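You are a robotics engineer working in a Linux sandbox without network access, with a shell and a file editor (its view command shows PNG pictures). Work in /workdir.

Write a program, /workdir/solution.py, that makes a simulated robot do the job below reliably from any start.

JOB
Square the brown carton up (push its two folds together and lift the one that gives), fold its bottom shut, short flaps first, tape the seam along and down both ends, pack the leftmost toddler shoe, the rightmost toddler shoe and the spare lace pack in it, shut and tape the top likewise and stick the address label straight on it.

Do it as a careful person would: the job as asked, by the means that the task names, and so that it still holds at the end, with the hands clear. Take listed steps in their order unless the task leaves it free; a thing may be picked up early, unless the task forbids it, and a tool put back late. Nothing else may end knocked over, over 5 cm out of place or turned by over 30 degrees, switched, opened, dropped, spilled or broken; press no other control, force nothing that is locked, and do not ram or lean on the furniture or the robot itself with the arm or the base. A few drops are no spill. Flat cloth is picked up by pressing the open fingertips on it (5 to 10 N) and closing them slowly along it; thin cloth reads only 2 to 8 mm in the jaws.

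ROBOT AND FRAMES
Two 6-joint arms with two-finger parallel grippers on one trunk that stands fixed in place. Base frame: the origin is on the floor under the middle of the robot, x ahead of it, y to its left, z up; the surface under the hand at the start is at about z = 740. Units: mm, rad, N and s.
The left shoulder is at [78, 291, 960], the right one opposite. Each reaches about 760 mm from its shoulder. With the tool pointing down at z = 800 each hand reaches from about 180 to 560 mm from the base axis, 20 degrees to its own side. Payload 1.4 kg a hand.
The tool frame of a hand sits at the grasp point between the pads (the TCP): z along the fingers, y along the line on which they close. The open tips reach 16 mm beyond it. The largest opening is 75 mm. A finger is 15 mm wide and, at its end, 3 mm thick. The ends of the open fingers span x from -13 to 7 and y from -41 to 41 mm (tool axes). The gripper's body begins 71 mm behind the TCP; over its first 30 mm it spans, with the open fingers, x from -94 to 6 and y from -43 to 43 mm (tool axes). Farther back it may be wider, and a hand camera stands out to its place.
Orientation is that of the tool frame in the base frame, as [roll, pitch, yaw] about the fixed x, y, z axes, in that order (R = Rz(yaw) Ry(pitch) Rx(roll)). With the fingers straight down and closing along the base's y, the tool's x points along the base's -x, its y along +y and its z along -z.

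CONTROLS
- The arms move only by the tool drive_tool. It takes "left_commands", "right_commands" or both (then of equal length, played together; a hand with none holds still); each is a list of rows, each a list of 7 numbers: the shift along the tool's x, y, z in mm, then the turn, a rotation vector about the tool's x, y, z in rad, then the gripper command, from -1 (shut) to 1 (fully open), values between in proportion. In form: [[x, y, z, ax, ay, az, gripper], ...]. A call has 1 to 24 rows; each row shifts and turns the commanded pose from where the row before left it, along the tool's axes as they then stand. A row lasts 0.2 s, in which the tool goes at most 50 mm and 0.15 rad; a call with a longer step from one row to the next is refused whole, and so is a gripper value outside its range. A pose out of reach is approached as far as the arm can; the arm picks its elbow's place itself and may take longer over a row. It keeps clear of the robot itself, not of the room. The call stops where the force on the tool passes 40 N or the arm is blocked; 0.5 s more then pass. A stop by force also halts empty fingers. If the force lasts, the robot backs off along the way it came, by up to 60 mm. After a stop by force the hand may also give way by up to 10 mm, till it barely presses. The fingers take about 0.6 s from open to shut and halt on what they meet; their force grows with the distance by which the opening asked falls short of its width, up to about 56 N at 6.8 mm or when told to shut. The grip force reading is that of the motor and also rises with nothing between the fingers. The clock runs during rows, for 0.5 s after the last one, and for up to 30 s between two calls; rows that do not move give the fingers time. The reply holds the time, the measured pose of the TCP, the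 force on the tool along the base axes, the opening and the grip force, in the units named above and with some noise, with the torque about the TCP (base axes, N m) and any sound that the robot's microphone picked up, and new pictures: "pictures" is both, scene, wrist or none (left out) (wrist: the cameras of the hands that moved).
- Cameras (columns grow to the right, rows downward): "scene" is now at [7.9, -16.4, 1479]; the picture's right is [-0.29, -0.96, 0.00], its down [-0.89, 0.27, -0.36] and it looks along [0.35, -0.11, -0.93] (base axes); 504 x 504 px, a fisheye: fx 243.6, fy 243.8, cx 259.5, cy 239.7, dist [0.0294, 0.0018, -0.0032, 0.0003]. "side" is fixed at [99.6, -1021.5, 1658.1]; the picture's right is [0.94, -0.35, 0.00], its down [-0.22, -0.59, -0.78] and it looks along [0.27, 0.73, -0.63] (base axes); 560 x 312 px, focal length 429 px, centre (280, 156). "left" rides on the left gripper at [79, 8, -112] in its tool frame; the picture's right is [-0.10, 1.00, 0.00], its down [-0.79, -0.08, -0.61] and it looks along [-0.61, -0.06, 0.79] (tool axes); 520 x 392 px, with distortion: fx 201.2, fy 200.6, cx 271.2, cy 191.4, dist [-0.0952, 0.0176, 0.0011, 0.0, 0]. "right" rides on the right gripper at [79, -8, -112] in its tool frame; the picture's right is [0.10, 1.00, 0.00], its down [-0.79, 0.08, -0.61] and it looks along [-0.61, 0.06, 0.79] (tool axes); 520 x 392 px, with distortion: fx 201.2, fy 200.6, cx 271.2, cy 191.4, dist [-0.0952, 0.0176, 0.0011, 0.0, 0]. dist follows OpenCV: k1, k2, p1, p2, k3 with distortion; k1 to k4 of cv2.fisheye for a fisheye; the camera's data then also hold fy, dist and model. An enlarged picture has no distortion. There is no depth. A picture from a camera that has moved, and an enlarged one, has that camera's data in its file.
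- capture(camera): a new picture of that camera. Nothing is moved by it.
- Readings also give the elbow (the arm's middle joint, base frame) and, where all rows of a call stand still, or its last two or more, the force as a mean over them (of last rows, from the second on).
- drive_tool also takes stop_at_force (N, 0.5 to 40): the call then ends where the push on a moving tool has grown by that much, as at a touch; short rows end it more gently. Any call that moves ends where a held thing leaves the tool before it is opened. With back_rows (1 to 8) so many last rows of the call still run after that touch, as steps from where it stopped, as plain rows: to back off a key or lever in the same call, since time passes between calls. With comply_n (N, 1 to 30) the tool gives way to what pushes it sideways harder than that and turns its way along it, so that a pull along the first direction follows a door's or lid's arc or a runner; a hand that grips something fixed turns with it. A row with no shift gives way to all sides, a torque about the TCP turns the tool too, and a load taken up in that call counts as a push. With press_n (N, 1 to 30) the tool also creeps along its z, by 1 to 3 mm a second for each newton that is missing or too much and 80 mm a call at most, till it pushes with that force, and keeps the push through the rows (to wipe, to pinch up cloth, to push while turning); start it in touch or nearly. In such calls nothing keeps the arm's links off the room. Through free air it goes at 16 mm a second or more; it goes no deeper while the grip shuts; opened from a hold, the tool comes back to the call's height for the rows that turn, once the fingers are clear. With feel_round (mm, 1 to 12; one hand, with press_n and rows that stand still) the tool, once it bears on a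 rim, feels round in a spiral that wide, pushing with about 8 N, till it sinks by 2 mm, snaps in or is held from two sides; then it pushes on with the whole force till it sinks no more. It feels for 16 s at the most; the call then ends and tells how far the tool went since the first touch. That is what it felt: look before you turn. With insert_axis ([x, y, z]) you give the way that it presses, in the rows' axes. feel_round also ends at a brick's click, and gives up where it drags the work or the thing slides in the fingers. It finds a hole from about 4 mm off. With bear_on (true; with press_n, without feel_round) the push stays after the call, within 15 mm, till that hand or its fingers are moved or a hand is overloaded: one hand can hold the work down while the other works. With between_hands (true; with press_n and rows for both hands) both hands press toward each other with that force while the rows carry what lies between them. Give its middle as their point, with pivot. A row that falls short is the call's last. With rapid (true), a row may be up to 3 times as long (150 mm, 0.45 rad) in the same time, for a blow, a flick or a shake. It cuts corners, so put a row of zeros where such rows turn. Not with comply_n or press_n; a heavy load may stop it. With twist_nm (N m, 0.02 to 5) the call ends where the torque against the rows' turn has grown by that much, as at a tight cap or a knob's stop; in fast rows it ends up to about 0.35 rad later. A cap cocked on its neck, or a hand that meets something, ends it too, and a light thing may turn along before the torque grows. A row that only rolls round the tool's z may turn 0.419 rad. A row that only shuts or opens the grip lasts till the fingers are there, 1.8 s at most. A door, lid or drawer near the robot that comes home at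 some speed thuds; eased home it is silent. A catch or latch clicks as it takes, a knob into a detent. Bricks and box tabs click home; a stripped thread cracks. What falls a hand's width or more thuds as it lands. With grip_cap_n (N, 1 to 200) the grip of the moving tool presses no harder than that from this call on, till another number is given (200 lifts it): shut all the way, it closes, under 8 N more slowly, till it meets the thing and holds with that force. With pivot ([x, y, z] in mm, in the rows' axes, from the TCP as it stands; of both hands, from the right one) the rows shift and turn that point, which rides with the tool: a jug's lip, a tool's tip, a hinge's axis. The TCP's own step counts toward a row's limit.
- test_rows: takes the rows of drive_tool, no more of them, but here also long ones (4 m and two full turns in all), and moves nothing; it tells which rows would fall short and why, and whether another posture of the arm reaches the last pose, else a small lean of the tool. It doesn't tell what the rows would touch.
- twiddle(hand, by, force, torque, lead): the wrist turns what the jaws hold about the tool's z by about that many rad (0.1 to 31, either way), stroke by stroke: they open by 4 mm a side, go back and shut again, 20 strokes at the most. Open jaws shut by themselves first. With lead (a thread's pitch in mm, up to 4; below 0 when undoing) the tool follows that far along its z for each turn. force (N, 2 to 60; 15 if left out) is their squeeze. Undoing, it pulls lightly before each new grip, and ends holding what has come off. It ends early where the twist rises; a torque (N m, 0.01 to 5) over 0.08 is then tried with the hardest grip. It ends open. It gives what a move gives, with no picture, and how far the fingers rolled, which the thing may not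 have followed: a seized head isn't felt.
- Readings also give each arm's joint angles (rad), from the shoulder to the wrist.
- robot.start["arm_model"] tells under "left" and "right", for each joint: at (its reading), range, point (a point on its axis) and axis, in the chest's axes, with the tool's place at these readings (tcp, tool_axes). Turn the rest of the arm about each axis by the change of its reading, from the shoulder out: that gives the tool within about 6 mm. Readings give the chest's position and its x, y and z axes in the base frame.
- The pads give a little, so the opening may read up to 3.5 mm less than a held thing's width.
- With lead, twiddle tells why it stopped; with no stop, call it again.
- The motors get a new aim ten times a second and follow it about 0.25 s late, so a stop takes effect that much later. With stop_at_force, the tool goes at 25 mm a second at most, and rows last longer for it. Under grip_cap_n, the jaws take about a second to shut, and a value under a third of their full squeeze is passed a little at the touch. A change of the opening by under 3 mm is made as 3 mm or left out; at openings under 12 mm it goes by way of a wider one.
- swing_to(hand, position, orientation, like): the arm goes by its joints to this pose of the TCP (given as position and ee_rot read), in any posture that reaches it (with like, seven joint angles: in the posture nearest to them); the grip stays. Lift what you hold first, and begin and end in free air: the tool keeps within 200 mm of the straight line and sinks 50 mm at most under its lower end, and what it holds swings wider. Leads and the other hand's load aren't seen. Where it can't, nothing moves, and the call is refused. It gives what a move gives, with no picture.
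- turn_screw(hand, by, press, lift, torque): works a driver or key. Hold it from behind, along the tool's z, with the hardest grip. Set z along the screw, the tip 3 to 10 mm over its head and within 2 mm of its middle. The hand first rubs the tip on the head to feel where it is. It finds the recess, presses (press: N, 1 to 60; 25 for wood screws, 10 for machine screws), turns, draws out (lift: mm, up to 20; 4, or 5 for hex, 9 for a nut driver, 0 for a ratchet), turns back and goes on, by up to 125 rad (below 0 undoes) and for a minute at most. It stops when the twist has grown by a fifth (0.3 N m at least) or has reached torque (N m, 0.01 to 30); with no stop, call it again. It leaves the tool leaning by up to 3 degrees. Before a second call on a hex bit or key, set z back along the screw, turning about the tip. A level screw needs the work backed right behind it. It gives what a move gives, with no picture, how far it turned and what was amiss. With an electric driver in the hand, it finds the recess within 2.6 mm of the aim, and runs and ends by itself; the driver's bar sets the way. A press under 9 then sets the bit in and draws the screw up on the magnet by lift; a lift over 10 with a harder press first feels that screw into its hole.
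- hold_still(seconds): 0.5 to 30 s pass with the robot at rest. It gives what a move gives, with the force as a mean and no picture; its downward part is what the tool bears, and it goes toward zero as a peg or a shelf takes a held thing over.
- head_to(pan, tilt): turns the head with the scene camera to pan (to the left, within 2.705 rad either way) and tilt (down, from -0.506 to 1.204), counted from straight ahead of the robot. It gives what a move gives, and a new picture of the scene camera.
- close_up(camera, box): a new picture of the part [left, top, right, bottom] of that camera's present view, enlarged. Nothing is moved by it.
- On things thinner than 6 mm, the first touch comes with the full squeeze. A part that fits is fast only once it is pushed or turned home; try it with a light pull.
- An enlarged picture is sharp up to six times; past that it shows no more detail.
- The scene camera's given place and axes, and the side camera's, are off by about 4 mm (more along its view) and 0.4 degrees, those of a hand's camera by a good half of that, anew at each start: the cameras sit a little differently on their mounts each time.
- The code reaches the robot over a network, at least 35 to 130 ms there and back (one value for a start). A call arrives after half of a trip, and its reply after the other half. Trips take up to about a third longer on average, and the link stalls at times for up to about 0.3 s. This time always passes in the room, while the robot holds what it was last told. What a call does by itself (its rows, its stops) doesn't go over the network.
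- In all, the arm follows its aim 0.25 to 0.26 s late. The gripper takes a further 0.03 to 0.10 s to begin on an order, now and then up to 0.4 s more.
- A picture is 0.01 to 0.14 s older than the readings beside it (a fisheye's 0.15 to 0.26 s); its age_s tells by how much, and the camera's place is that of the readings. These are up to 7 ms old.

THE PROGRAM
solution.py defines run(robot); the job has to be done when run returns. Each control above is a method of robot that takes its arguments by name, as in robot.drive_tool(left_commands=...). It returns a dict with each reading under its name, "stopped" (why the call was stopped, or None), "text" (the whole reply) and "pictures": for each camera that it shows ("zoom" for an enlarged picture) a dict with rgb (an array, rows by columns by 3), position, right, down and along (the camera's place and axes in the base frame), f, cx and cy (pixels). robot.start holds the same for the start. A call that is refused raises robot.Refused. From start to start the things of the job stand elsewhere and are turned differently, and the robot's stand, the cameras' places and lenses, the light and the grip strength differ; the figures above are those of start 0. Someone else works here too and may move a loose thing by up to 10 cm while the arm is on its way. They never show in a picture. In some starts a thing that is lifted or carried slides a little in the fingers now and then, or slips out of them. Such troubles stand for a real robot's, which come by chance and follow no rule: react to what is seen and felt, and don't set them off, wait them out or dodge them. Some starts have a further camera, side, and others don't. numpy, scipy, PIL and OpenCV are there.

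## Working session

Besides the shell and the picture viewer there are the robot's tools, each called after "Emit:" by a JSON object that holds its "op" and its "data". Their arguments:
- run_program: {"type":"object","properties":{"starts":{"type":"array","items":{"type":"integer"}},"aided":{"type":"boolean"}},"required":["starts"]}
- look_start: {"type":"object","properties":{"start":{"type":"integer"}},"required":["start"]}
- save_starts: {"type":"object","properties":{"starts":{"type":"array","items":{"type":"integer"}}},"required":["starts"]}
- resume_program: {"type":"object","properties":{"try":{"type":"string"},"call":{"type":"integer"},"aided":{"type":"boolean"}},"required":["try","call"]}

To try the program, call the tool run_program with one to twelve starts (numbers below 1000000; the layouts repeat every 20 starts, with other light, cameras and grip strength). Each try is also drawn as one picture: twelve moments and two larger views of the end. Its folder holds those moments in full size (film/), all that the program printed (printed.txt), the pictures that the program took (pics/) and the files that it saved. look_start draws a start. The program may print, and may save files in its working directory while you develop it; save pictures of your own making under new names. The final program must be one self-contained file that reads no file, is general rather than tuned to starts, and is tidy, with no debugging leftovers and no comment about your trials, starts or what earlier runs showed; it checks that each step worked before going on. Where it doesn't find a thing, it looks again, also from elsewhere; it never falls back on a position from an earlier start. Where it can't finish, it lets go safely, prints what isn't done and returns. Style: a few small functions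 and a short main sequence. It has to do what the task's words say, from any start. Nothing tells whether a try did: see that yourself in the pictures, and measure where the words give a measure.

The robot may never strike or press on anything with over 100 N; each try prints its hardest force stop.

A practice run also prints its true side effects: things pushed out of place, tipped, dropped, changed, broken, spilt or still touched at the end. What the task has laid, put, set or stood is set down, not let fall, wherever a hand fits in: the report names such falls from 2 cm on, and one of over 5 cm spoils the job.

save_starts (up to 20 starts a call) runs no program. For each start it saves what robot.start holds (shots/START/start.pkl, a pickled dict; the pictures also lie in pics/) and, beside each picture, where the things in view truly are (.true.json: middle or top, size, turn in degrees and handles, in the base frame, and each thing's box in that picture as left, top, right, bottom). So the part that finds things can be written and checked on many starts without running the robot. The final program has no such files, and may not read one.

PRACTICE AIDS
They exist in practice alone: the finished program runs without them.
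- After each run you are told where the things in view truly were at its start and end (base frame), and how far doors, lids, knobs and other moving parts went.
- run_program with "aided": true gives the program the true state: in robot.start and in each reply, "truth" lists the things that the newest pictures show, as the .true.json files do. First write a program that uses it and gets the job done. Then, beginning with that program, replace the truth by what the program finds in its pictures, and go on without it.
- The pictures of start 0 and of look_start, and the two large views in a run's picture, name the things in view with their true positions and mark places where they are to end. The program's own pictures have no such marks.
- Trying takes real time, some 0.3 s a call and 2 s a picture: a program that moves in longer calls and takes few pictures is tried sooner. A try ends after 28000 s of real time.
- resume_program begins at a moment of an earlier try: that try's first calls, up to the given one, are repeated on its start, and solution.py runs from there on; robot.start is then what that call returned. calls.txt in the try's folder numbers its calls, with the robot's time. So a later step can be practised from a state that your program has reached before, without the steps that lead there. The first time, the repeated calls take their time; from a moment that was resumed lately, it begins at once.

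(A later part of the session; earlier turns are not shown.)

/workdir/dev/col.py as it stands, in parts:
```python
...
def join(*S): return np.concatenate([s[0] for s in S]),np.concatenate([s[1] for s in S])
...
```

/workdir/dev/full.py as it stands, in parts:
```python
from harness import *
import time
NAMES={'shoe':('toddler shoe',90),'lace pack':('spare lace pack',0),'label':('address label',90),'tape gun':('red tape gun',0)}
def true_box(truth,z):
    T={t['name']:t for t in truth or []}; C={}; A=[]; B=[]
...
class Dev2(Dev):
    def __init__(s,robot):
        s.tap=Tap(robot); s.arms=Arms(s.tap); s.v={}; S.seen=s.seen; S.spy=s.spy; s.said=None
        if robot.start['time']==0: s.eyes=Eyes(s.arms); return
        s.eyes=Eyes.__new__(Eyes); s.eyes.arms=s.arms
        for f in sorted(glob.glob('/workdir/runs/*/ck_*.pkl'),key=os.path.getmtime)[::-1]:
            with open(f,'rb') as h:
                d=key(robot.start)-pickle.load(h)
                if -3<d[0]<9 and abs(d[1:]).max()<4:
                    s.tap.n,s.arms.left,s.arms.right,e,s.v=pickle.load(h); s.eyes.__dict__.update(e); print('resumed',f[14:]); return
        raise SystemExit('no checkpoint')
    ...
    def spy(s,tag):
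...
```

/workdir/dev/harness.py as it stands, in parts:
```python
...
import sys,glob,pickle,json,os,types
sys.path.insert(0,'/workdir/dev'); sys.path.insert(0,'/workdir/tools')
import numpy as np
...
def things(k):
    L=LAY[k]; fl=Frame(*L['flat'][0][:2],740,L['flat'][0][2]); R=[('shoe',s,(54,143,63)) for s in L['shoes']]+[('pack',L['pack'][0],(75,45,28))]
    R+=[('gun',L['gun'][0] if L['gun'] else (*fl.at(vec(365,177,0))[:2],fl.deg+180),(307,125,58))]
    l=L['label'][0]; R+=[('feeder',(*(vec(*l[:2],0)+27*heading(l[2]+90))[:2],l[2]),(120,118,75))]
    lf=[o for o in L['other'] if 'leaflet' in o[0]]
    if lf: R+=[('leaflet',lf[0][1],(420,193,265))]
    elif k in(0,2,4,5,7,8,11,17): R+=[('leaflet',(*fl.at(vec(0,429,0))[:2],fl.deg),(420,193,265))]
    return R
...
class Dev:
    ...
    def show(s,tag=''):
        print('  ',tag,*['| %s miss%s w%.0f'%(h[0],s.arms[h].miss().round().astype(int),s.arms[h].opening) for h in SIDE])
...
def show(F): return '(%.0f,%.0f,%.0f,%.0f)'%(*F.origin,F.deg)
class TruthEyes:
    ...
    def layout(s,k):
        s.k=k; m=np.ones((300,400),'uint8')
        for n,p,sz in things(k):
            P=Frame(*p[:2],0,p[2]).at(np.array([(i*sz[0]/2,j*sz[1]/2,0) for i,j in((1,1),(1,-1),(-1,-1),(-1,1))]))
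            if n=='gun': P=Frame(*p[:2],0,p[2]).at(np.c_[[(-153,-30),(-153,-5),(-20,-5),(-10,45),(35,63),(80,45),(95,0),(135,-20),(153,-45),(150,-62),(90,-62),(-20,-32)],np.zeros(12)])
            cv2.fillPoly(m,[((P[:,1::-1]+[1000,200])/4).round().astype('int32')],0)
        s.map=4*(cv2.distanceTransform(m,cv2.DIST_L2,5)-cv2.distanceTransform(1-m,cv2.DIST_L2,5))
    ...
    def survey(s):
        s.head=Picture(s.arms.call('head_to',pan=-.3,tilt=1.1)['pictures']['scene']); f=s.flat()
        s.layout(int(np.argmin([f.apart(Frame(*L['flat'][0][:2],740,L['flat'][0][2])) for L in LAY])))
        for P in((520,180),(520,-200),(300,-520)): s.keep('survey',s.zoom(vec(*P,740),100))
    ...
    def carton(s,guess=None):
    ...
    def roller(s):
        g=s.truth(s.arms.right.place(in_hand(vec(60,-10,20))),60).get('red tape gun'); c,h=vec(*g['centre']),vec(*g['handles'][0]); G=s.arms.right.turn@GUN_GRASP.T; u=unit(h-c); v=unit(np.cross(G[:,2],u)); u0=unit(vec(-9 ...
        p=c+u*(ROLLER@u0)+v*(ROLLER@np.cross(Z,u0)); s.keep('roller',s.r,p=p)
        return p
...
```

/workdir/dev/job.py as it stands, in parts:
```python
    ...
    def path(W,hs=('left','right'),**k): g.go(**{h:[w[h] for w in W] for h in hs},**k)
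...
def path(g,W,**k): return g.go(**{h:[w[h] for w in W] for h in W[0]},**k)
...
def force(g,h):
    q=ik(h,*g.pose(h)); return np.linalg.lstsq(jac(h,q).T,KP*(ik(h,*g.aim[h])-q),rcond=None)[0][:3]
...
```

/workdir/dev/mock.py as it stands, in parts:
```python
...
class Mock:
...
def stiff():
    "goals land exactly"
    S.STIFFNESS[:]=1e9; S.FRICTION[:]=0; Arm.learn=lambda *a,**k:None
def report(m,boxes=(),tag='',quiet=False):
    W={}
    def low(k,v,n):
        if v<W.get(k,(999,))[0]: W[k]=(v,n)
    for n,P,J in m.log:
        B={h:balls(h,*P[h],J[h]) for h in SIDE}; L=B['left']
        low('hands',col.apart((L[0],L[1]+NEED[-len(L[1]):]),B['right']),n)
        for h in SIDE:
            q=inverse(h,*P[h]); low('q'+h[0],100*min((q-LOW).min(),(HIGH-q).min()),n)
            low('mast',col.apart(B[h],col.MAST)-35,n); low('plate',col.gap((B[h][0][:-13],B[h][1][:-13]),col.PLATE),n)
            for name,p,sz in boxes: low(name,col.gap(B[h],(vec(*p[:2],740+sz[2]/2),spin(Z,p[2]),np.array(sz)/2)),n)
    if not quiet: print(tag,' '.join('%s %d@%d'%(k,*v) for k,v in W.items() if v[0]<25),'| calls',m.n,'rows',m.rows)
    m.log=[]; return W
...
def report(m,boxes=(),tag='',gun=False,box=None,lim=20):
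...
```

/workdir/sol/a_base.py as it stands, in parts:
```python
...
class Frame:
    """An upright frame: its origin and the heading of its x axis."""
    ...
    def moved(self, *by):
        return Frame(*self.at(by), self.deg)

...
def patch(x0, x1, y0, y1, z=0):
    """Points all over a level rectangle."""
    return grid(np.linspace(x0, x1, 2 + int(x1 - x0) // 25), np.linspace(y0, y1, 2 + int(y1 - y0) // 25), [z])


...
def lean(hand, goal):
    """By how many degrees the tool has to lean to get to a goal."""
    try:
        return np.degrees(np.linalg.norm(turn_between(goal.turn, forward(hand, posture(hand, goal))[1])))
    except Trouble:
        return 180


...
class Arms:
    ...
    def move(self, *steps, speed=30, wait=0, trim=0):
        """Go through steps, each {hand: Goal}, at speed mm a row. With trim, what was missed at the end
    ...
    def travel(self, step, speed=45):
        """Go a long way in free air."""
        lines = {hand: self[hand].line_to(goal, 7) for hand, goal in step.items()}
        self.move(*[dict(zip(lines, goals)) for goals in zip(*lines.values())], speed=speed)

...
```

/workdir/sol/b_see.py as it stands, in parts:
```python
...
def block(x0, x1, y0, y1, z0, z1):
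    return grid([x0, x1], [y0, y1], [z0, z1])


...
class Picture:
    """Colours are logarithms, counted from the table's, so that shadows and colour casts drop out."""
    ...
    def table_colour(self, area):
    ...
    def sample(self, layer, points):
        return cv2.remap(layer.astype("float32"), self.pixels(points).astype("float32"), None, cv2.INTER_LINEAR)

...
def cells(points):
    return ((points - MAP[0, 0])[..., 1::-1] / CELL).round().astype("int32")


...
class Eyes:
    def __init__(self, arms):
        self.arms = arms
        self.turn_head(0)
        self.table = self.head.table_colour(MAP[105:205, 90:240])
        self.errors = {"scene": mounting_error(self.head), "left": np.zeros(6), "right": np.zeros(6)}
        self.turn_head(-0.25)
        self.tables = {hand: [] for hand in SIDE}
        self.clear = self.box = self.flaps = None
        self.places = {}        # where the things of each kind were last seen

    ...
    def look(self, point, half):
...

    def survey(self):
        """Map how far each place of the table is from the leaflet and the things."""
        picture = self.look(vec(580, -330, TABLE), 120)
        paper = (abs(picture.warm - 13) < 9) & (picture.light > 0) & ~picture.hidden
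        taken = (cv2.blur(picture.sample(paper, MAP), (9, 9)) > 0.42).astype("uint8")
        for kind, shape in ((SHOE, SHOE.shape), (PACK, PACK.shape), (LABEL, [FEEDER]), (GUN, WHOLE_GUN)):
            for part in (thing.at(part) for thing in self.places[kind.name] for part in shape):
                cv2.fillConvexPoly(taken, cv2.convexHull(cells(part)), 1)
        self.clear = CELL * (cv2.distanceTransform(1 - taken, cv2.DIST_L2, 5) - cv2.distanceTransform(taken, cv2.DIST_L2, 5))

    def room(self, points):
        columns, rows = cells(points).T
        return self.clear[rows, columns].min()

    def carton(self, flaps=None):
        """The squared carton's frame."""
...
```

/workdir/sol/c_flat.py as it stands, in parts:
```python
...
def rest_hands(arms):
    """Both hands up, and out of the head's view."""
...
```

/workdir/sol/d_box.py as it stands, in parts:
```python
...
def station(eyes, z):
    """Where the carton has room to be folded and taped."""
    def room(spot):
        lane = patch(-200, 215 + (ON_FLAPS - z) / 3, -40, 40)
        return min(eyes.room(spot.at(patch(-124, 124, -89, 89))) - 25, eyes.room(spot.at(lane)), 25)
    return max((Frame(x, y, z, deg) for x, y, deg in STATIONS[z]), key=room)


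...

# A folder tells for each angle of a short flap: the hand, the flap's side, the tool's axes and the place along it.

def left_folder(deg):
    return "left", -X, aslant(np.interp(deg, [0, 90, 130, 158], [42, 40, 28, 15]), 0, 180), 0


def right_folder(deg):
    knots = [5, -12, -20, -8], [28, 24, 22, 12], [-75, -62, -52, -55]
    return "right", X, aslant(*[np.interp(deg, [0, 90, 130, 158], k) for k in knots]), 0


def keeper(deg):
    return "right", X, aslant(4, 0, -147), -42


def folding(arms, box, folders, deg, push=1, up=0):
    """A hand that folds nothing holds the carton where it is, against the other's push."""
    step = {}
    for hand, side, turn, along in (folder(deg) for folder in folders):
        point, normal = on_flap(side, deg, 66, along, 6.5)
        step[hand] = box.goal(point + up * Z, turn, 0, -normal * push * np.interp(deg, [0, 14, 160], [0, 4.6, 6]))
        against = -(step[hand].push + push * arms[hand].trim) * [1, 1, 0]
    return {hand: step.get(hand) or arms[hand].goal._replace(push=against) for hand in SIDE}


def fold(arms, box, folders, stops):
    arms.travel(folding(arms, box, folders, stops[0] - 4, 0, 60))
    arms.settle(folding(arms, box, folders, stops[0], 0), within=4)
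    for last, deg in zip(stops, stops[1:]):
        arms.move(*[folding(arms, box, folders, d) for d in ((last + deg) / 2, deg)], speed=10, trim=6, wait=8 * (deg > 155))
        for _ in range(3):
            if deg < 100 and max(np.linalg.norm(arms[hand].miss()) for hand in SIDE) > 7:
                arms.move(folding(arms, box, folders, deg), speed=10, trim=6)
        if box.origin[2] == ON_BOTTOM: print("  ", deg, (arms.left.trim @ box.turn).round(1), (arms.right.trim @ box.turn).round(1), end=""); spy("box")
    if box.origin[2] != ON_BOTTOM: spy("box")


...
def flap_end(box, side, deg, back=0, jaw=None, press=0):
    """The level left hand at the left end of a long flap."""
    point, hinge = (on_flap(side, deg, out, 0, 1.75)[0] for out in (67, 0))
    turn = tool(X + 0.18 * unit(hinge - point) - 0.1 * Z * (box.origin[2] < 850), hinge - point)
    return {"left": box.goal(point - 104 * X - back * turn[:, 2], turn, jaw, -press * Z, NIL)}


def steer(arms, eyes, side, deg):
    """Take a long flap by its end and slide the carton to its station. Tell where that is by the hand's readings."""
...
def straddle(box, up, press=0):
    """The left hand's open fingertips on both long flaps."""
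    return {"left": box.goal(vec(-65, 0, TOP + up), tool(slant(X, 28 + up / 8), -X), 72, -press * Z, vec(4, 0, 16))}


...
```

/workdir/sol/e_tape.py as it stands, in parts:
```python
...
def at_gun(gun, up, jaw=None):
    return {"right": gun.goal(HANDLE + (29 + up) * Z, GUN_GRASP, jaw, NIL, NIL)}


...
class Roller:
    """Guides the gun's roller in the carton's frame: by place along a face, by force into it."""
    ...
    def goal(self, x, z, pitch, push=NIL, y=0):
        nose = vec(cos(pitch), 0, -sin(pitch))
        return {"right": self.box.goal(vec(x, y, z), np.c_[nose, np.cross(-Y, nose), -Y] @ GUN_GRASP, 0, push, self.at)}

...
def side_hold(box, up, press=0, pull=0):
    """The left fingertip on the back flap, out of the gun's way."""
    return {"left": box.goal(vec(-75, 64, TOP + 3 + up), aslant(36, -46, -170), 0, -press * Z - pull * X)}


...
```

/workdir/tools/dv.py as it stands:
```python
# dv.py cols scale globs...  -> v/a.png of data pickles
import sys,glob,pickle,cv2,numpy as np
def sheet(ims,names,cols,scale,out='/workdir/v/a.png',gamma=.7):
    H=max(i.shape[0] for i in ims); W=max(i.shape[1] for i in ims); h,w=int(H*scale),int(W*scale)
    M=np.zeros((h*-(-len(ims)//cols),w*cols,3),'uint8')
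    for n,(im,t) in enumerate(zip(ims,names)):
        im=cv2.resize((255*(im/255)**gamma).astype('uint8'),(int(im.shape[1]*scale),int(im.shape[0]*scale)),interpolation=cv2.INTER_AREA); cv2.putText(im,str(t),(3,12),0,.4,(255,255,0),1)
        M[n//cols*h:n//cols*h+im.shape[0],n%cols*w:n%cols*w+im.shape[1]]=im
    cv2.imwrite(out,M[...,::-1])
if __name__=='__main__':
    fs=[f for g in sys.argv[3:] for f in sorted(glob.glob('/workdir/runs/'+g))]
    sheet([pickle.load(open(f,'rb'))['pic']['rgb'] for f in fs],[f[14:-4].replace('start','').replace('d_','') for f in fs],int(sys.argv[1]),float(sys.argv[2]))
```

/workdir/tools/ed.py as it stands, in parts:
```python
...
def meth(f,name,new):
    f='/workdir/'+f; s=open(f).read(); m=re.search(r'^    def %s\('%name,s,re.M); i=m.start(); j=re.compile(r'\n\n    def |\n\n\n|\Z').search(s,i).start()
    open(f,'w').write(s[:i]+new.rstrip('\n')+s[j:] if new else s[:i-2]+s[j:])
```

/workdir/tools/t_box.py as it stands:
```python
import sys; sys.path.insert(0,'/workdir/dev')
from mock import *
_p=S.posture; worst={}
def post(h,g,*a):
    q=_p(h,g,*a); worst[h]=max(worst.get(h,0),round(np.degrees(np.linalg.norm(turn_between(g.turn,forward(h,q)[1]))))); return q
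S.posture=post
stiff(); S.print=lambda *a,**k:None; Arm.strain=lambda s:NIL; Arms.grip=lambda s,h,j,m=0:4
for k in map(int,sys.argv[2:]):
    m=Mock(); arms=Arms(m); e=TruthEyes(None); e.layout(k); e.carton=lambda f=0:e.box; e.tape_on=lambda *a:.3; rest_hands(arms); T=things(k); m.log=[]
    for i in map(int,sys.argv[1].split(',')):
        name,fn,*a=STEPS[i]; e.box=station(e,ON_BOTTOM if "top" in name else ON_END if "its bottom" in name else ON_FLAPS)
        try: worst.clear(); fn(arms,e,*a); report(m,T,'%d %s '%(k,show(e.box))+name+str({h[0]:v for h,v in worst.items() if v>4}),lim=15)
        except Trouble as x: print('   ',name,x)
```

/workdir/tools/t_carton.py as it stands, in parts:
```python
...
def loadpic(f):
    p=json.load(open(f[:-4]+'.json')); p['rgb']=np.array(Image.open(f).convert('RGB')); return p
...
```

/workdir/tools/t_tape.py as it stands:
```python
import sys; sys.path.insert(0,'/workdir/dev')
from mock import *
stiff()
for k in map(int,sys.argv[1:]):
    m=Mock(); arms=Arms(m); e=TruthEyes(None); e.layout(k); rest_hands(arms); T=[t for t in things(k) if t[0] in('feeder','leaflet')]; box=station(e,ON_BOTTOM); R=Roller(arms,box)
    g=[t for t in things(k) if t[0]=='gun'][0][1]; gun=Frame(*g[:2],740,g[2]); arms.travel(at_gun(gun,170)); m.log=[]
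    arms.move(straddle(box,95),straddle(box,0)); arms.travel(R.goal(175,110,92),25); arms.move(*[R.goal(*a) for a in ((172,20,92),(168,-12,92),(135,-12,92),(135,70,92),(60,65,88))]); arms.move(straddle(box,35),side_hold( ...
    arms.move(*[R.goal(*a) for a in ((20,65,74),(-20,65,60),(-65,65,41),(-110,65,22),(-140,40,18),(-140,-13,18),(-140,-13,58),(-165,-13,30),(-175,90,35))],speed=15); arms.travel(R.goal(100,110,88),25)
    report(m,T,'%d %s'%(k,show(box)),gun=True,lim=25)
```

```bash
cd /workdir; tools/e <<'E'
sub(D,'''STATIONS = {        # where both arms reach all round the carton, best first
    ON_FLAPS: [(430, -180, -48), (445, -140, -45), (410, -210, -51), (455, -105, -41), (390, -235, -55),
               (375, -255, -58), (415, -150, -48)],
    ON_BOTTOM: [(460, -190, -56), (415, -200, -65), (400, -240, -65), (500, -130, -52), (370, -200, -75),
                (520, -105, -43), (355, -180, -80), (345, -255, -78)]}
''','''STATIONS = [(430, -180, -48), (445, -140, -45), (410, -210, -51), (455, -105, -41), (390, -235, -55),
            (375, -255, -58), (415, -150, -48)]       # where both arms reach all round the carton, best first
LOW_STATIONS = [(460, -190, -56), (425, -200, -64), (400, -240, -66), (495, -115, -52), (400, -165, -72),
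                (365, -265, -72)]                     # where a level hand at the top flaps clears the robot
''')
fn(D,'station','''def station(eyes, z, spots=STATIONS):
    """Where the carton has room to be folded and taped."""
    def room(spot):
        return min(eyes.room(spot.at(patch(-124, 124, -89, 89))) - 25, eyes.room(spot.at(patch(-200, 215, -40, 40))), 25)
    return max((Frame(x, y, z, deg) for x, y, deg in spots), key=room)
''')
sub(D,"station(eyes, ON_FLAPS).moved(-70, -aside, ON_BOTTOM - ON_FLAPS)","station(eyes, ON_BOTTOM).moved(-70, -aside, 0)")
sub(D,"station(eyes, ON_FLAPS).moved(22, -5, ON_END - ON_FLAPS)","station(eyes, ON_END).moved(22, -5, 0)")
sub(D,"def steer(arms, eyes, side, deg):","def steer(arms, eyes, side, deg, spots):")
sub(D,"held, spot = eyes.carton(), station(eyes, eyes.box.origin[2])","held, spot = eyes.carton(), station(eyes, eyes.box.origin[2], spots)")
sub(D,"steer(arms, eyes, side, 0)","steer(arms, eyes, side, 0, LOW_STATIONS if eyes.box.origin[2] == ON_BOTTOM else STATIONS)")
sub(T,"steer(arms, eyes, Y, 47)","steer(arms, eyes, Y, 47, STATIONS)")
sub(T,'''    for down in (36, 50, 64, 78):
        roller.go(roller.x, top - down, 18, 5.5)''','''    for down, pitch in ((36, 18), (50, 21), (64, 27), (78, 34)):
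        roller.go(roller.x, top - down, pitch, 5.5)''')
sub(T,"range(30, 62, 5)","range(40, 67, 5)")
sub(T,"roller.go(roller.x - 25, top - down, 30, 0, 0, speed=10)","roller.go(roller.x - 25, top - down, 38, 0, 0, speed=10)")
E
sed -i 's/(-140,-13,18),(-140,-13,58),(-165,-13,30)/(-140,15,21),(-140,-13,34),(-140,-13,58),(-160,-13,38)/' tools/t_tape.py; python3 tools/t_tape.py $(seq 0 19) | sed 's/ q[lr] [0-9@]*//g'; cat > /tmp/t2.py <<'E'
import sys; sys.path[:0]=['/workdir/dev','/workdir/tools']
from harness import *
e=TruthEyes(None)
for s in LOW_STATIONS: F=Frame(*s[:2],ON_BOTTOM,s[2]); print(s,[round(lean('left',g['left'])) for side in (Y,-Y) for g in (flap_end(F,side,0,55),flap_end(F.moved(0,0,-15),side,89),flap_end(F,side,46,55))])
for k in range(20):
    e.layout(k); s=station(e,ON_BOTTOM,LOW_STATIONS); print(k,show(s),'%d'%e.room(s.at(patch(-124,124,-89,89))),end='; ')
E
python3 /tmp/t2.py
```

```text
lint done
0 (415,-150,794,-48) hands 22@8 mast 6@6 plate 11@6 g-leaflet 18@3
1 (430,-180,794,-48) mast 11@7 plate 13@7
2 (375,-255,794,-58) hands 2@8 mast 7@7 plate 9@8 g-leaflet 11@4
3 (430,-180,794,-48) mast 11@7 plate 13@7
4 (430,-180,794,-48) mast 11@7 plate 13@7
5 (375,-255,794,-58) hands 2@8 mast 7@7 plate 9@8
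6 (410,-210,794,-51) hands 23@9 mast 8@8 plate 11@7 r-leaflet 8@2 g-leaflet -7@2
7 (430,-180,794,-48) mast 11@7 plate 13@7
8 (375,-255,794,-58) hands 2@8 mast 7@7 plate 9@8
9 (410,-210,794,-51) hands 23@9 mast 8@8 plate 11@7
10 (455,-105,794,-41) mast 17@6 plate 12@6
11 (390,-235,794,-55) hands 11@9 mast 7@8 plate 10@7
12 (430,-180,794,-48) mast 11@7 plate 13@7 r-leaflet -3@2 g-leaflet -34@2
13 (455,-105,794,-41) mast 17@6 plate 12@6
14 (455,-105,794,-41) mast 17@5 plate 12@5
15 (430,-180,794,-48) mast 11@7 plate 13@7
16 (455,-105,794,-41) mast 17@6 plate 12@6 r-leaflet 0@1 g-leaflet -19@3
17 (430,-180,794,-48) mast 11@6 plate 13@6
18 (455,-105,794,-41) mast 17@5 plate 12@5
19 (445,-140,794,-45) mast 16@6 plate 12@6
(460, -190, -56) [0, 1, 0, 0, 0, 0]
(425, -200, -64) [0, 3, 0, 0, 0, 0]
(400, -240, -66) [0, 6, 0, 0, 0, 0]
(495, -115, -52) [0, 4, 0, 0, 0, 0]
(400, -165, -72) [0, 7, 0, 0, 0, 0]
(365, -265, -72) [0, 9, 0, 0, 0, 0]
0 (400,-165,794,-72) 43; 1 (460,-190,794,-56) 83; 2 (365,-265,794,-72) 31; 3 (460,-190,794,-56) 95; 4 (425,-200,794,-64) 61; 5 (365,-265,794,-72) 30; 6 (425,-200,794,-64) 31; 7 (425,-200,794,-64) 59; 8 (365,-265,794,-72) 72; 9 (425,-200,794,-64) 52; 10 (495,-115,794,-52) 64; 11 (400,-240,794,-66) 65; 12 (460,-190,794,-56) 121; 13 (495,-115,794,-52) 56; 14 (495,-115,794,-52) 78; 15 (460,-190,794,-56) 83; 16 (400,-165,794,-72) 44; 17 (460,-190,794,-56) 112; 18 (495,-115,794,-52) -4; 19 (495,-115,794,-52) 78; 
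```

```bash
cd /workdir; tools/e <<'E'
sub(D,"(365, -265, -72)]                     #","(365, -265, -72), (520, -100, -41)]   #")
meth(B,'survey','''    def survey(self):
        """Map where the leaflet stands."""
        picture = self.look(vec(580, -330, TABLE), 120)
        paper = (abs(picture.warm - 13) < 9) & (picture.light > 0) & ~picture.hidden
        self.leaflet = cv2.blur(picture.sample(paper, MAP), (9, 9)) > 0.42
        self.chart()

    def chart(self):
        """Map how far each place of the table is from the leaflet and the things."""
        taken = self.leaflet.astype("uint8")
        for kind, shape in ((SHOE, SHOE.shape), (PACK, PACK.shape), (LABEL, [FEEDER]), (GUN, WHOLE_GUN)):
            for part in (thing.at(part) for thing in self.places[kind.name] for part in shape):
                cv2.fillConvexPoly(taken, cv2.convexHull(cells(part)), 1)
        self.clear = CELL * (cv2.distanceTransform(1 - taken, cv2.DIST_L2, 5) - cv2.distanceTransform(taken, cv2.DIST_L2, 5))
''')
sub(B,"self.clear = self.box = ","self.leaflet = self.clear = self.box = ")
E
cat > /tmp/t5.py <<'E'
import sys; sys.path[:0]=['/workdir/dev','/workdir/tools']
from harness import *
from PIL import Image
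e=TruthEyes(None); ims=[]
for k in (6,12,16,18,2,0):
    e.layout(k); im=np.full((450,650,3),255,'uint8'); px=lambda P:np.c_[(450-P[:,1])/2,(900-P[:,0])/2].astype('int32')
    def rect(F,a,b,c): cv2.polylines(im,[cv2.convexHull(px(F.at(block(-a,a,-b,b,0,0))))],True,c)
    for n,p,sz in things(k): rect(Frame(*p[:2],0,p[2]),sz[0]/2,sz[1]/2,(200,0,0) if n=='gun' else (0,0,0))
    rect(station(e,0),124,89,(0,150,0)); rect(station(e,0).moved(200,0,0),88,25,(0,150,0)); rect(station(e,0,LOW_STATIONS),124,89,(0,0,200)); rect(Frame(45,0,0,0),120,430,(99,99,99))
    cv2.putText(im,str(k),(5,25),0,1,(0,0,0)); ims.append(cv2.resize(im,None,fx=.66,fy=.66,interpolation=cv2.INTER_AREA))
Image.fromarray(np.vstack([np.hstack(ims[:3]),np.hstack(ims[3:])])).save('/workdir/v/a.png')
E
python3 /tmp/t5.py
```

```text
lint done
```

View /workdir/v/a.png

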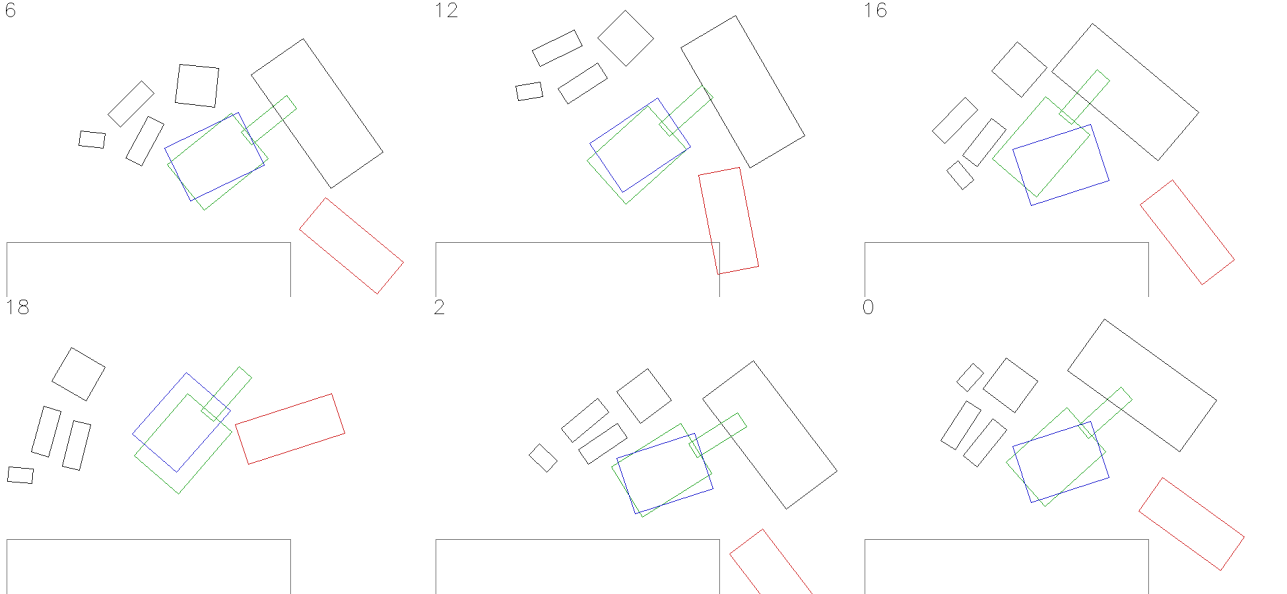

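```bash
cd /workdir; tools/e <<'E'
sub(D,"(375, -255, -58), (415, -150, -48)]       #","(375, -255, -58), (415, -150, -48), (425, -85, -44)]      #")
fn(D,'station','''def station(eyes, z, spots=STATIONS):
    """Where the carton has room to be folded and taped."""
    def room(spot):
        lane = patch(-200, 240 if z == ON_BOTTOM else 215, -40, 40)
        return min(eyes.room(spot.at(patch(-124, 124, -89, 89))) - 25, eyes.room(spot.at(lane)), 25)
    return max((Frame(x, y, z, deg) for x, y, deg in spots), key=room)
''')
sub(D,"station(eyes, ON_BOTTOM).moved(-70, -aside, 0)","station(eyes, ON_FLAPS).moved(-70, -aside, ON_BOTTOM - ON_FLAPS)")
sub(P,"    eyes.places[kind.name].pop(0)\n","    eyes.places[kind.name].pop(0)\n    eyes.chart()\n")
sub(T,'''    def go(self, x, z''','''    def hover(self, x):
        self.arms.travel(self.goal(x, TABLE + 250 - self.box.origin[2], 90), 25)

    def go(self, x, z''')
sub(T,"arms.travel(roller.goal(175, 110, 92), 25)\n    roller.go(172, 20, 92, 0, 0, speed=15)","roller.hover(125)\n    roller.go(165, 95, 92, 0, 0, speed=15)\n    roller.go(165, 20, 92, 0, 0, speed=15)")
sub(T,"arms.travel(roller.goal(100, 110, 88), 25)","roller.hover(100)")
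sub(T,"roller.go(168, -12","roller.go(163, -12")
E
cat > tools/t_tape.py <<'E'
import sys; sys.path.insert(0,'/workdir/dev')
from mock import *
import harness
stiff(); th=things
for z in (ON_FLAPS,ON_BOTTOM):
  if z==ON_BOTTOM: harness.things=lambda k:[t for t in th(k) if t[0] not in('shoe','pack')]
  for k in map(int,sys.argv[1:]):
    m=Mock(); arms=Arms(m); e=TruthEyes(None); e.layout(k); rest_hands(arms); T=[t for t in things(k) if t[0] in('feeder','leaflet')]; box=station(e,z); R=Roller(arms,box)
    g=[t for t in things(k) if t[0]=='gun'][0][1]; gun=Frame(*g[:2],740,g[2]); arms.travel(at_gun(gun,170)); m.log=[]
    arms.move(straddle(box,95),straddle(box,0)); R.hover(125); arms.move(*[R.goal(*a) for a in ((165,95,92),(163,-12,92),(135,-12,92),(135,70,92),(60,65,88))]); arms.move(straddle(box,35),side_hold(box,35),side_hold(box,0))
    arms.move(*[R.goal(*a) for a in ((20,65,74),(-20,65,60),(-65,65,41),(-110,65,22),(-140,40,18),(-140,15,21),(-140,-13,34),(-140,-13,58),(-160,-13,38),(-170,90,35))],speed=15); R.hover(100); arms.travel(at_gun(gun,230))
    import io,contextlib
    with contextlib.redirect_stdout(io.StringIO()): W=report(m,T,gun=True)
    o=' '.join('%s %d@%d'%(k,*v) for k,v in W.items() if v[0]<(5 if k in('ql','qr','mast','plate','hands') else 25))
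    if o: print(k,show(box),o)
E
python3 tools/t_tape.py $(seq 0 19)
```

```text
lint done
0 (415,-150,876,-48) hands 1@7
1 (430,-180,876,-48) gun-left 24@6
2 (375,-255,876,-58) hands 0@8 gun-left 24@7
3 (430,-180,876,-48) gun-left 24@6
4 (430,-180,876,-48) gun-left 24@6
5 (375,-255,876,-58) hands 0@8 gun-left 24@7
6 (410,-210,876,-51) gun-left 24@7
7 (430,-180,876,-48) gun-left 24@6
8 (375,-255,876,-58) hands 0@8 gun-left 24@7
9 (410,-210,876,-51) gun-left 24@7
11 (390,-235,876,-55) hands 2@8 gun-left 24@7
12 (430,-180,876,-48) gun-left 24@6 g-leaflet 0@1
15 (430,-180,876,-48) gun-left 24@6
16 (425,-85,876,-44) hands 1@8 gun-left 22@7 mast 3@6
17 (430,-180,876,-48) gun-left 24@5
18 (425,-85,876,-44) hands 1@7 gun-left 22@6 mast 3@5
0 (425,-85,794,-44) gun-left 22@7 mast 3@6
2 (390,-235,794,-55) g-leaflet 21@4
6 (410,-210,794,-51) g-leaflet 19@4
12 (430,-180,794,-48) g-leaflet 0@2
16 (425,-85,794,-44) gun-left 22@7 mast 3@6 g-leaflet 16@3
18 (425,-85,794,-44) gun-left 22@6 mast 3@5
```

```bash
cd /workdir; tools/e <<'E'
sub(T,"at_gun(gun, 10), at_gun(gun, 170), speed=12)","at_gun(gun, 10), at_gun(gun, 230), speed=14)")
sub(T,"    roller.go(roller.x - 10, top + 25, 35, 0, 0, speed=15)","    roller.arms.move(roller.goal(roller.x - 10, top + 25, 38, y=-35), speed=15)")
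sub(T,"range(40, 67, 5)","range(40, 77, 5)")
E
sed -i 's/at_gun(gun,170)/at_gun(gun,230)/; s/(-170,90,35)/(-170,90,38,NIL,-35)/' tools/t_tape.py; python3 tools/t_tape.py 0 2 12 16;  python3 tools/t_box.py 5,6,7,8,10,11 16 18
```

```text
lint done
2 (375,-255,876,-58) gun-left 24@7 mast 3@8
12 (430,-180,876,-48) gun-left 24@6 g-leaflet 19@1
16 (425,-85,876,-44) mast 3@6
0 (425,-85,794,-44) mast 3@6
2 (390,-235,794,-55) g-leaflet 21@4
12 (430,-180,794,-48) g-leaflet 19@2
16 (425,-85,794,-44) mast 3@6 g-leaflet 16@3
16 (425,-85,876,-44) fold the left bottom flap{} 
16 (425,-85,876,-44) fold the right bottom flap{} hands 4@18
16 (425,-85,876,-44) fold the back bottom flap{} 
16 (425,-85,876,-44) fold the front bottom flap{'l': 5} 
16 (437,-104,864,-44) turn the carton on its end{} 
16 (343,-69,794,-44) turn it on its bottom{'r': 10} 
18 (425,-85,876,-44) fold the left bottom flap{} 
18 (425,-85,876,-44) fold the right bottom flap{} hands 4@18
18 (425,-85,876,-44) fold the back bottom flap{} 
18 (425,-85,876,-44) fold the front bottom flap{'l': 5} 
18 (437,-104,864,-44) turn the carton on its end{} 
18 (375,-36,794,-44) turn it on its bottom{'r': 10} 
```

Emit:
{"op": "resume_program", "data": {"try": "093_start23", "call": 361, "aided": true}}

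```text
start 23: the program crashed; ended at 870 s after 133 calls; force stops 0; side effects: none; picture: runs/095_start23/film.png
truly, at the start (base frame, mm): brown carton middle [405.0, -44.0, 742.0], turned -102.0 degrees; toddler shoe middle [570.0, 231.0, 771.0], turned -128.0 degrees; brown carton inside top [362.0, -34.0, 828.0], turned -102.0 degrees; toddler shoe middle [501.0, 129.0, 771.0], turned -113.0 degrees; spare lace pack middle [434.0, 261.0, 754.0], turned -31.0 degrees; address label middle [673.0, 30.0, 815.0], turned -102.0 degrees; red tape gun middle [242.0, -484.0, 769.0], turned 49.0 degrees; brown carton left bottom flap middle [325.0, 9.0, 749.0], turned to 0.0 degrees (shut 90.0, open 0.0); brown carton right wall middle [362.0, -244.0, 745.0], turned to 2.0 degrees (shut 90.0, open 0.0); brown carton right bottom flap middle [274.0, -225.0, 745.0], turned to -0.0 degrees (shut 90.0, open 0.0); brown carton left wall middle [413.0, -9.0, 749.0], turned to 2.0 degrees (shut 90.0, open 0.0); brown carton back wall middle [369.0, -210.0, 752.0], turned to 178.0 degrees (shut 90.0, open 0.0); brown carton back bottom flap middle [278.0, -190.0, 752.0], turned to 0.0 degrees (shut 90.0, open 0.0); brown carton front bottom flap middle [313.0, -24.0, 742.0], turned to 0.0 degrees (shut 90.0, open 0.0); shoe wipe middle [165.0, -674.0, 747.0], its own corners [[159.0, -665.0, 749.0], [160.0, -677.0, 744.0], [172.0, -684.0, 746.0], [173.0, -676.0, 741.0]], 49% lying open; brown carton back top flap middle [461.0, -230.0, 752.0], turned to 0.0 degrees (shut 90.0, open 0.0)
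truly, at the end (base frame, mm): brown carton middle [367.0, -241.0, 792.0], turned 132.0 degrees; toddler shoe middle [483.0, -185.0, 778.0], turned -137.0 degrees; toddler shoe middle [437.0, -230.0, 778.0], turned -143.0 degrees; spare lace pack middle [489.0, -232.0, 789.0], turned -48.0 degrees; address label middle [673.0, 30.0, 815.0], turned -102.0 degrees; red tape gun middle [241.0, -487.0, 769.0], turned 47.0 degrees; brown carton right top flap middle [378.0, -123.0, 836.0], turned to 94.6 degrees (shut 90.0, open 0.0); brown carton right wall middle [349.0, -91.0, 792.0], turned to 89.2 degrees (shut 90.0, open 0.0); shoe wipe middle [165.0, -674.0, 747.0], its own corners [[159.0, -665.0, 749.0], [160.0, -677.0, 744.0], [172.0, -684.0, 746.0], [173.0, -676.0, 741.0]], 49% lying open; brown carton back top flap middle [472.0, -143.0, 874.0], turned to 44.4 degrees (shut 90.0, open 0.0); brown carton front top flap middle [390.0, -220.0, 873.0], turned to 45.3 degrees (shut 90.0, open 0.0); brown carton right bottom flap middle [378.0, -123.0, 745.0], turned to 89.7 degrees (shut 90.0, open 0.0); brown carton back wall middle [494.0, -122.0, 792.0], turned to 90.8 degrees (shut 90.0, open 0.0); brown carton back bottom flap middle [462.0, -151.0, 742.0], turned to 90.0 degrees (shut 90.0, open 0.0); brown carton left top flap middle [483.0, -240.0, 841.0], turned to 87.6 degrees (shut 90.0, open 0.0); brown carton front bottom flap middle [399.0, -212.0, 742.0], turned to 90.0 degrees (shut 90.0, open 0.0)
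truly, parts that move: brown carton left bottom flap turns from 90 (shut) to 0 (open) degrees: 0 at the start, 0 to 90 on the way, 89.7 at the end; brown carton right wall turns from 90 (shut) to 0 (open) degrees: 2 at the start, 2 to 89.2 on the way, 89.2 at the end; brown carton right bottom flap turns from 90 (shut) to 0 (open) degrees: -0 at the start, -0 to 90 on the way, 89.7 at the end; brown carton left wall turns from 90 (shut) to 0 (open) degrees: 2 at the start, 2 to 89.2 on the way, 89.2 at the end; brown carton back wall turns from 90 (shut) to 0 (open) degrees: 178 at the start, 90.8 to 178 on the way, 90.8 at the end; brown carton back bottom flap turns from 90 (shut) to 0 (open) degrees: 0 at the start, 0 to 90.2 on the way, 90 at the end; brown carton front bottom flap turns from 90 (shut) to 0 (open) degrees: 0 at the start, 0 to 90.2 on the way, 90 at the end; brown carton back top flap turns from 90 (shut) to 0 (open) degrees: 0 at the start, -0.7 to 84.3 on the way, 44.4 at the end
th88 bb90 fb90 lb90 lt49 rb90 rt95
   box (409,-162,792,-69) th88 bb90 fb90 lb90 lt49 rb90 rt95
   box (403,-163,792,-71) th88 bb90 fb90 lb90 lt49 rb90 rt95
   55 [-4.6 -2.8 -1.1] [2.8 0.1 4.9]    > (391,-164,793,-73) th88 bb90 fb90 lb90 lt56 rt95
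   75 [-4.1 -3.  -2.1] [ 1.1 -0.2  4.2]    > (391,-164,793,-73) th88 bb90 fb90 lb90 lt72 rt95
   90 [-3.7 -3.  -2.7] [ 0.1 -0.3  3.5]    > (390,-164,793,-73) th88 bb90 fb90 lb90 lt84 rt95
   97 [-3.6 -3.  -3.1] [-0.7 -0.5  3.2]    > (390,-164,793,-73) th88 bb90 fb90 lb90 lt91 rt95
    > (394,-163,798,-74) th88 bt84 fb90 lb90 lt95 rb90 rt95
== 17roll_flap: call 458 t806
   box (391,-161,792,-73) th87 lt85
   box (393,-160,792,-74) th88 bb90 bt46 fb90 lb90 lt85 rb90 rt95
   box (398,-166,792,-73) th88 bb90 bt45 fb90 lb90 lt85 rb90 rt95
    > (398,-168,792,-71) th89 bb90 bt44 fb90 ft85 lb90 lt90 rb90 rt95
== 18roll_flap: call 476 t841
   box (400,-168,792,-71) th89 ft45 lt88
   box (400,-166,794,-73) th89 bb90 bt47 fb90 ft45 lb90 lt88 rb90 rt95 ERR [-3.  1.] -2
   box (412,-198,795,-51) th89 bb90 bt45 fb90 ft45 lb90 lt88 rb90 rt95
   box (431,-182,795,-48) th89 bb90 bt45 fb90 ft45 lb90 lt88 rb90 rt95
Traceback (most recent call last):
  File "solution.py", line 3, in run
    def run(robot): go(robot)
                    ~~^^^^^^^
  File "/workdir/dev/full.py", line 68, in go
    d=go1(robot,until,tries); d.eyes.box and d.spy('end'); return d
  File "/workdir/dev/full.py", line 72, in go1
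    try: STEPS[i][1](d.arms,d.eyes,*STEPS[i][2:]) if tries==1 else attempt(d.arms,d.eyes,*STEPS[i][1:])
         ~~~~~~~~~~~^^^^^^^^^^^^^^^^^^^^^^^^^^^^^
  File "/workdir/sol/e_tape.py", line 174, in tape
    gun = take_gun(arms, eyes)
  File "/workdir/sol/e_tape.py", line 39, in take_gun
    gun = come_over(arms, eyes, "right", GUN, lambda gun, up: at_gun(gun, 70 + 0.7 * up, 60))
  File "/workdir/sol/e_tape.py", line 26, in come_over
    found = locate(eyes.peek(hand, last.origin), kind, last.origin, 140, len(places))
                   ~~~~~~~~~^^^^^^^^^^^^^^^^^^^
  File "/workdir/sol/b_see.py", line 304, in peek
    self.tables[hand].append(picture.table_colour(near * [1, 1, 0] + patch(-150, 300, -300, 300, TABLE)[None]))
    ^^^^^^^^^^^
AttributeError: 'Eyes' object has no attribute 'tables'. Did you mean: 'table'?
```

```bash
cd /workdir; head -18 runs/095_start23/printed.txt | cut -c1-110; tools/e <<'E'
sub('dev/full.py',"s.eyes=Eyes.__new__(Eyes); s.eyes.arms=s.arms","s.eyes=Eyes.__new__(Eyes); s.eyes.arms=s.arms; s.eyes.tables={h:[Picture(loadpic('/workdir/runs/093_start23/pics/000_%s.png'%h)).table_colour(MAP[105:205, 90:240])]*7 for h in SIDE}")
sub('dev/full.py',"import time\n","import time\nfrom t_carton import loadpic\n")
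sub(D,"deg < 100 and","deg < 60 and")
sub(D,'''        if box.origin[2] == ON_BOTTOM: print("  ", deg, (arms.left.trim @ box.turn).round(1), (arms.right.trim @ box.turn).round(1), end=""); spy("box")
    if box.origin[2] != ON_BOTTOM: spy("box")''','''    spy("box")''')
sub(D,"the tool's axes and the place along it.","the tool's axes, the place along\n# the flap and the force.")
sub(D,"0, 180), 0\n","0, 180), 0, creasing(deg)\n")
sub(D,"for k in knots]), 0\n","for k in knots]), 0, creasing(deg)\n")
sub(D,"-147), -42\n","-147), -42, max(0, deg - 45) / 10\n")
sub(D,"# A folder tells",'''def creasing(deg):
    return np.interp(deg, [0, 14, 160], [0, 4.6, 6])


# A folder tells''')
sub(D,"for hand, side, turn, along in","for hand, side, turn, along, force in")
sub(D,"-normal * push * np.interp(deg, [0, 14, 160], [0, 4.6, 6]))","-normal * push * force)")
E
```

```text
resumed 093_start23/ck_14pack.pkl
   box (387,-124,792,-52) th88 
   box (422,-166,792,-50) th88 bb90 fb90 lb90 rb90
   0 [0.1 0.2 0.2] [ 0.7 -0.5  0.8]    > (427,-169,792,-50) th88 lb90 rb90
   16 [-0.8  0.2  0.3] [ 1.3 -1.   1.1]    > (427,-169,792,-50) th88 lb90 rb90 rt15
   35 [0.8 0.  2.3] [-1.5 -1.1  2.8]    > (434,-182,793,-51) th88 lb90 rb90 rt17
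   55 [0.5 0.1 0.9] [-1.9 -1.3  3. ]    > (431,-176,794,-51) th88 bb90 fb90 lb90 rb90 rt47
   75 [0.3 0.2 0.5] [-2.  -1.3  2.9]    > (431,-176,793,-51) th88 bb90 fb90 lb90 rb90 rt71
   90 [-0.3  0.3  0.7] [-2.2 -1.1  2.6]    > (430,-176,793,-51) th88 bb90 fb90 lb90 rb90 rt92
   108 [-0.3  0.3  2. ] [-2.5 -0.7  2.2]    > (430,-175,793,-51) th88 bb90 fb90 lb90 rb90 rt129
   126 [0.6 0.4 2.4] [-2.9 -0.2  1.9]    > (429,-174,794,-51) th88 bb90 fb90 lb90 rb90 rt149
   144 [1.8 0.4 1.8] [-2.7  0.5  1.3]    > (425,-170,793,-51) th88 bb90 fb90 lb90 rb90 rt159
   158 [2.9 0.4 0.3] [-2.2  0.7  0.9]    > (424,-168,793,-50) th88 bb90 fb90 rb90 rt164
== 15fold_left_flap: call 397 t723
   box (423,-168,792,-50) th88 bb90 lb90 rb90 rt95
   0 [-0.2  0.4  0.4] [-1.  -0.3  1. ]    > (423,-168,792,-50) th88 bb90 fb90 rb90 rt95
   16 [-1.1  0.3  0.2] [0.3 0.5 2.2]    > (422,-170,792,-51) th88 bb90 fb90 lb90 lt21 rb90 rt95
   35 [-1.1  0.7  0.2] [-0.1  0.7  1.7]    > (422,-167,792,-51) th88 bb90 fb90 lb90 lt29 rb90 rt95
lint done
```

Emit:
{"op": "resume_program", "data": {"try": "095_start23", "call": 476, "aided": true}}

```text
start 23: the program ran to its end; ended at 1106 s after 149 calls; force stops 0; side effects: none; picture: runs/096_start23/film.png
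truly, at the start (base frame, mm): brown carton middle [405.0, -44.0, 742.0], turned -102.0 degrees; toddler shoe middle [570.0, 231.0, 771.0], turned -128.0 degrees; brown carton inside top [362.0, -34.0, 828.0], turned -102.0 degrees; toddler shoe middle [501.0, 129.0, 771.0], turned -113.0 degrees; spare lace pack middle [434.0, 261.0, 754.0], turned -31.0 degrees; address label middle [673.0, 30.0, 815.0], turned -102.0 degrees; red tape gun middle [242.0, -484.0, 769.0], turned 49.0 degrees; brown carton left bottom flap middle [325.0, 9.0, 749.0], turned to 0.0 degrees (shut 90.0, open 0.0); brown carton right wall middle [362.0, -244.0, 745.0], turned to 2.0 degrees (shut 90.0, open 0.0); brown carton right bottom flap middle [274.0, -225.0, 745.0], turned to -0.0 degrees (shut 90.0, open 0.0); brown carton left wall middle [413.0, -9.0, 749.0], turned to 2.0 degrees (shut 90.0, open 0.0); brown carton back wall middle [369.0, -210.0, 752.0], turned to 178.0 degrees (shut 90.0, open 0.0); brown carton back bottom flap middle [278.0, -190.0, 752.0], turned to 0.0 degrees (shut 90.0, open 0.0); brown carton front bottom flap middle [313.0, -24.0, 742.0], turned to 0.0 degrees (shut 90.0, open 0.0); shoe wipe middle [165.0, -674.0, 747.0], its own corners [[159.0, -665.0, 749.0], [160.0, -677.0, 744.0], [172.0, -684.0, 746.0], [173.0, -676.0, 741.0]], 49% lying open; brown carton back top flap middle [461.0, -230.0, 752.0], turned to 0.0 degrees (shut 90.0, open 0.0)
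truly, at the end (base frame, mm): brown carton middle [266.0, -86.0, 792.0], turned 116.0 degrees; toddler shoe middle [393.0, -64.0, 778.0], turned -152.0 degrees; brown carton inside top [344.0, -47.0, 748.0], turned 116.0 degrees; toddler shoe middle [336.0, -95.0, 778.0], turned -159.0 degrees; address label middle [324.0, -61.0, 845.0], turned -153.0 degrees; red tape gun middle [240.0, -488.0, 769.0], turned 46.0 degrees; brown carton right wall middle [290.0, 63.0, 792.0], turned to 89.2 degrees (shut 90.0, open 0.0); shoe wipe middle [165.0, -674.0, 747.0], its own corners [[159.0, -665.0, 749.0], [160.0, -677.0, 744.0], [172.0, -684.0, 746.0], [173.0, -676.0, 741.0]], 49% lying open; brown carton right top flap middle [309.0, 25.0, 836.0], turned to 94.6 degrees (shut 90.0, open 0.0); brown carton right bottom flap middle [309.0, 24.0, 745.0], turned to 89.7 degrees (shut 90.0, open 0.0); brown carton back top flap middle [382.0, -26.0, 843.0], turned to 90.2 degrees (shut 90.0, open 0.0); brown carton front top flap middle [305.0, -67.0, 843.0], turned to 90.1 degrees (shut 90.0, open 0.0); yellow tub middle [262.0, -806.0, 767.0], turned -32.0 degrees; brown carton back wall middle [421.0, -7.0, 792.0], turned to 90.8 degrees (shut 90.0, open 0.0); unlaced sneaker middle [67.0, -845.0, 800.0], turned 148.0 degrees
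truly, parts that move: brown carton left bottom flap turns from 90 (shut) to 0 (open) degrees: 0 at the start, 0 to 90 on the way, 89.7 at the end; brown carton right wall turns from 90 (shut) to 0 (open) degrees: 2 at the start, 2 to 89.2 on the way, 89.2 at the end; brown carton right bottom flap turns from 90 (shut) to 0 (open) degrees: -0 at the start, -0 to 90 on the way, 89.7 at the end; brown carton left wall turns from 90 (shut) to 0 (open) degrees: 2 at the start, 2 to 89.2 on the way, 89.2 at the end; brown carton back wall turns from 90 (shut) to 0 (open) degrees: 178 at the start, 90.8 to 178 on the way, 90.8 at the end; brown carton back bottom flap turns from 90 (shut) to 0 (open) degrees: 0 at the start, 0 to 90.2 on the way, 90 at the end; brown carton front bottom flap turns from 90 (shut) to 0 (open) degrees: 0 at the start, 0 to 90.2 on the way, 90 at the end; brown carton back top flap turns from 90 (shut) to 0 (open) degrees: 0 at the start, -0.7 to 90.3 on the way, 90.2 at the end
resumed 095_start23/ck_18roll_flap.pkl
   box (400,-168,792,-71) th89 ft45 lt88
   box (400,-166,794,-73) th89 bb90 bt47 fb90 ft45 lb90 lt88 rb90 rt95 ERR [-3.  1.] -2
   box (412,-198,795,-51) th90 bb90 bt45 fb90 ft45 lb90 lt88 rb90 rt95
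   box (430,-184,795,-48) th89 bb90 bt45 fb90 ft45 lb90 lt88 rb90 rt95
   r tape gun err [ -0. -10.  -1.] 
   box (430,-183,792,-48) th89 bb90 bt44 fb90 ft45 lt88 rb90 rt95
   near [10. -1. -2.] 0.87
   box (430,-183,792,-48) th89 bb90 bt90 fb90 ft90 lb90 lt90 rb90 rt95 q1.00/0.79
   roller off -12 err -5 m0.71
   ! 520 heard: snap, rip
   ! 559 heard: snap, rip
   ! 569 heard: snap
   box (430,-184,792,-48) th90 ft90
   tape 1.0
== 19tape: call 582 t1024
   Hold(hand='left', skew=0, pitch=15)
   touch [-0.9 -1.  -1.8]
    label [(17, -22, 132, 1, 49, [882.0, 965.0])]
    label [(9, -23, 69, 1, 10, [845.0, 877.0])]
    label [(5, -24, 54, 1, 4, [845.0, 848.0])]
    label [(3, -24, 53, 1, 0, [845.0, 845.0])]
== 20stick_label: call 614 t1078
    label [(5, -24, 53, 1, 0, [845.0, 845.0])]
== 21smooth_label: call 624 t1105
    > (343,-46,792,-64) th89 bt90 ft90 rb90 rt95
```

```bash
cd /workdir; grep -n -B2 -A1 snap runs/096_start23/log.txt; python3 tools/dv.py 4 0.65 '096_start23/d_*near*' '096_start23/d_58[0-2]*' '096_start23/d_59*' '096_start23/d_6[0-1]*'  '096_start23/d_624*'
```

```text
5-  144 -12 92 > 142 0 -11 F -2.9 0.1 -0.3  
6-  142 -12 92 > 140 0 -11 F -5.4 0.1 -0.5  rip 
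7:  140 4 92 > 140 0 1 F -5.6 -0.7 0.6  snap, rip 
8-  140 20 92 > 140 0 20 F -5.5 -0.3 0.2  rip 
--
40-  -131 4 21 > -132 7 7 F 3.4 -0.5 -1.0  
41-  -132 -9 27 > -132 1 -3 F 6.6 0.6 -2.7  rip 
42:  -132 -23 34 > -133 0 -25 F 4.8 -0.4 -1.6  snap, rip 
43-  -133 -23 40 > -133 0 -24 F 4.1 -1.7 -0.9  
```

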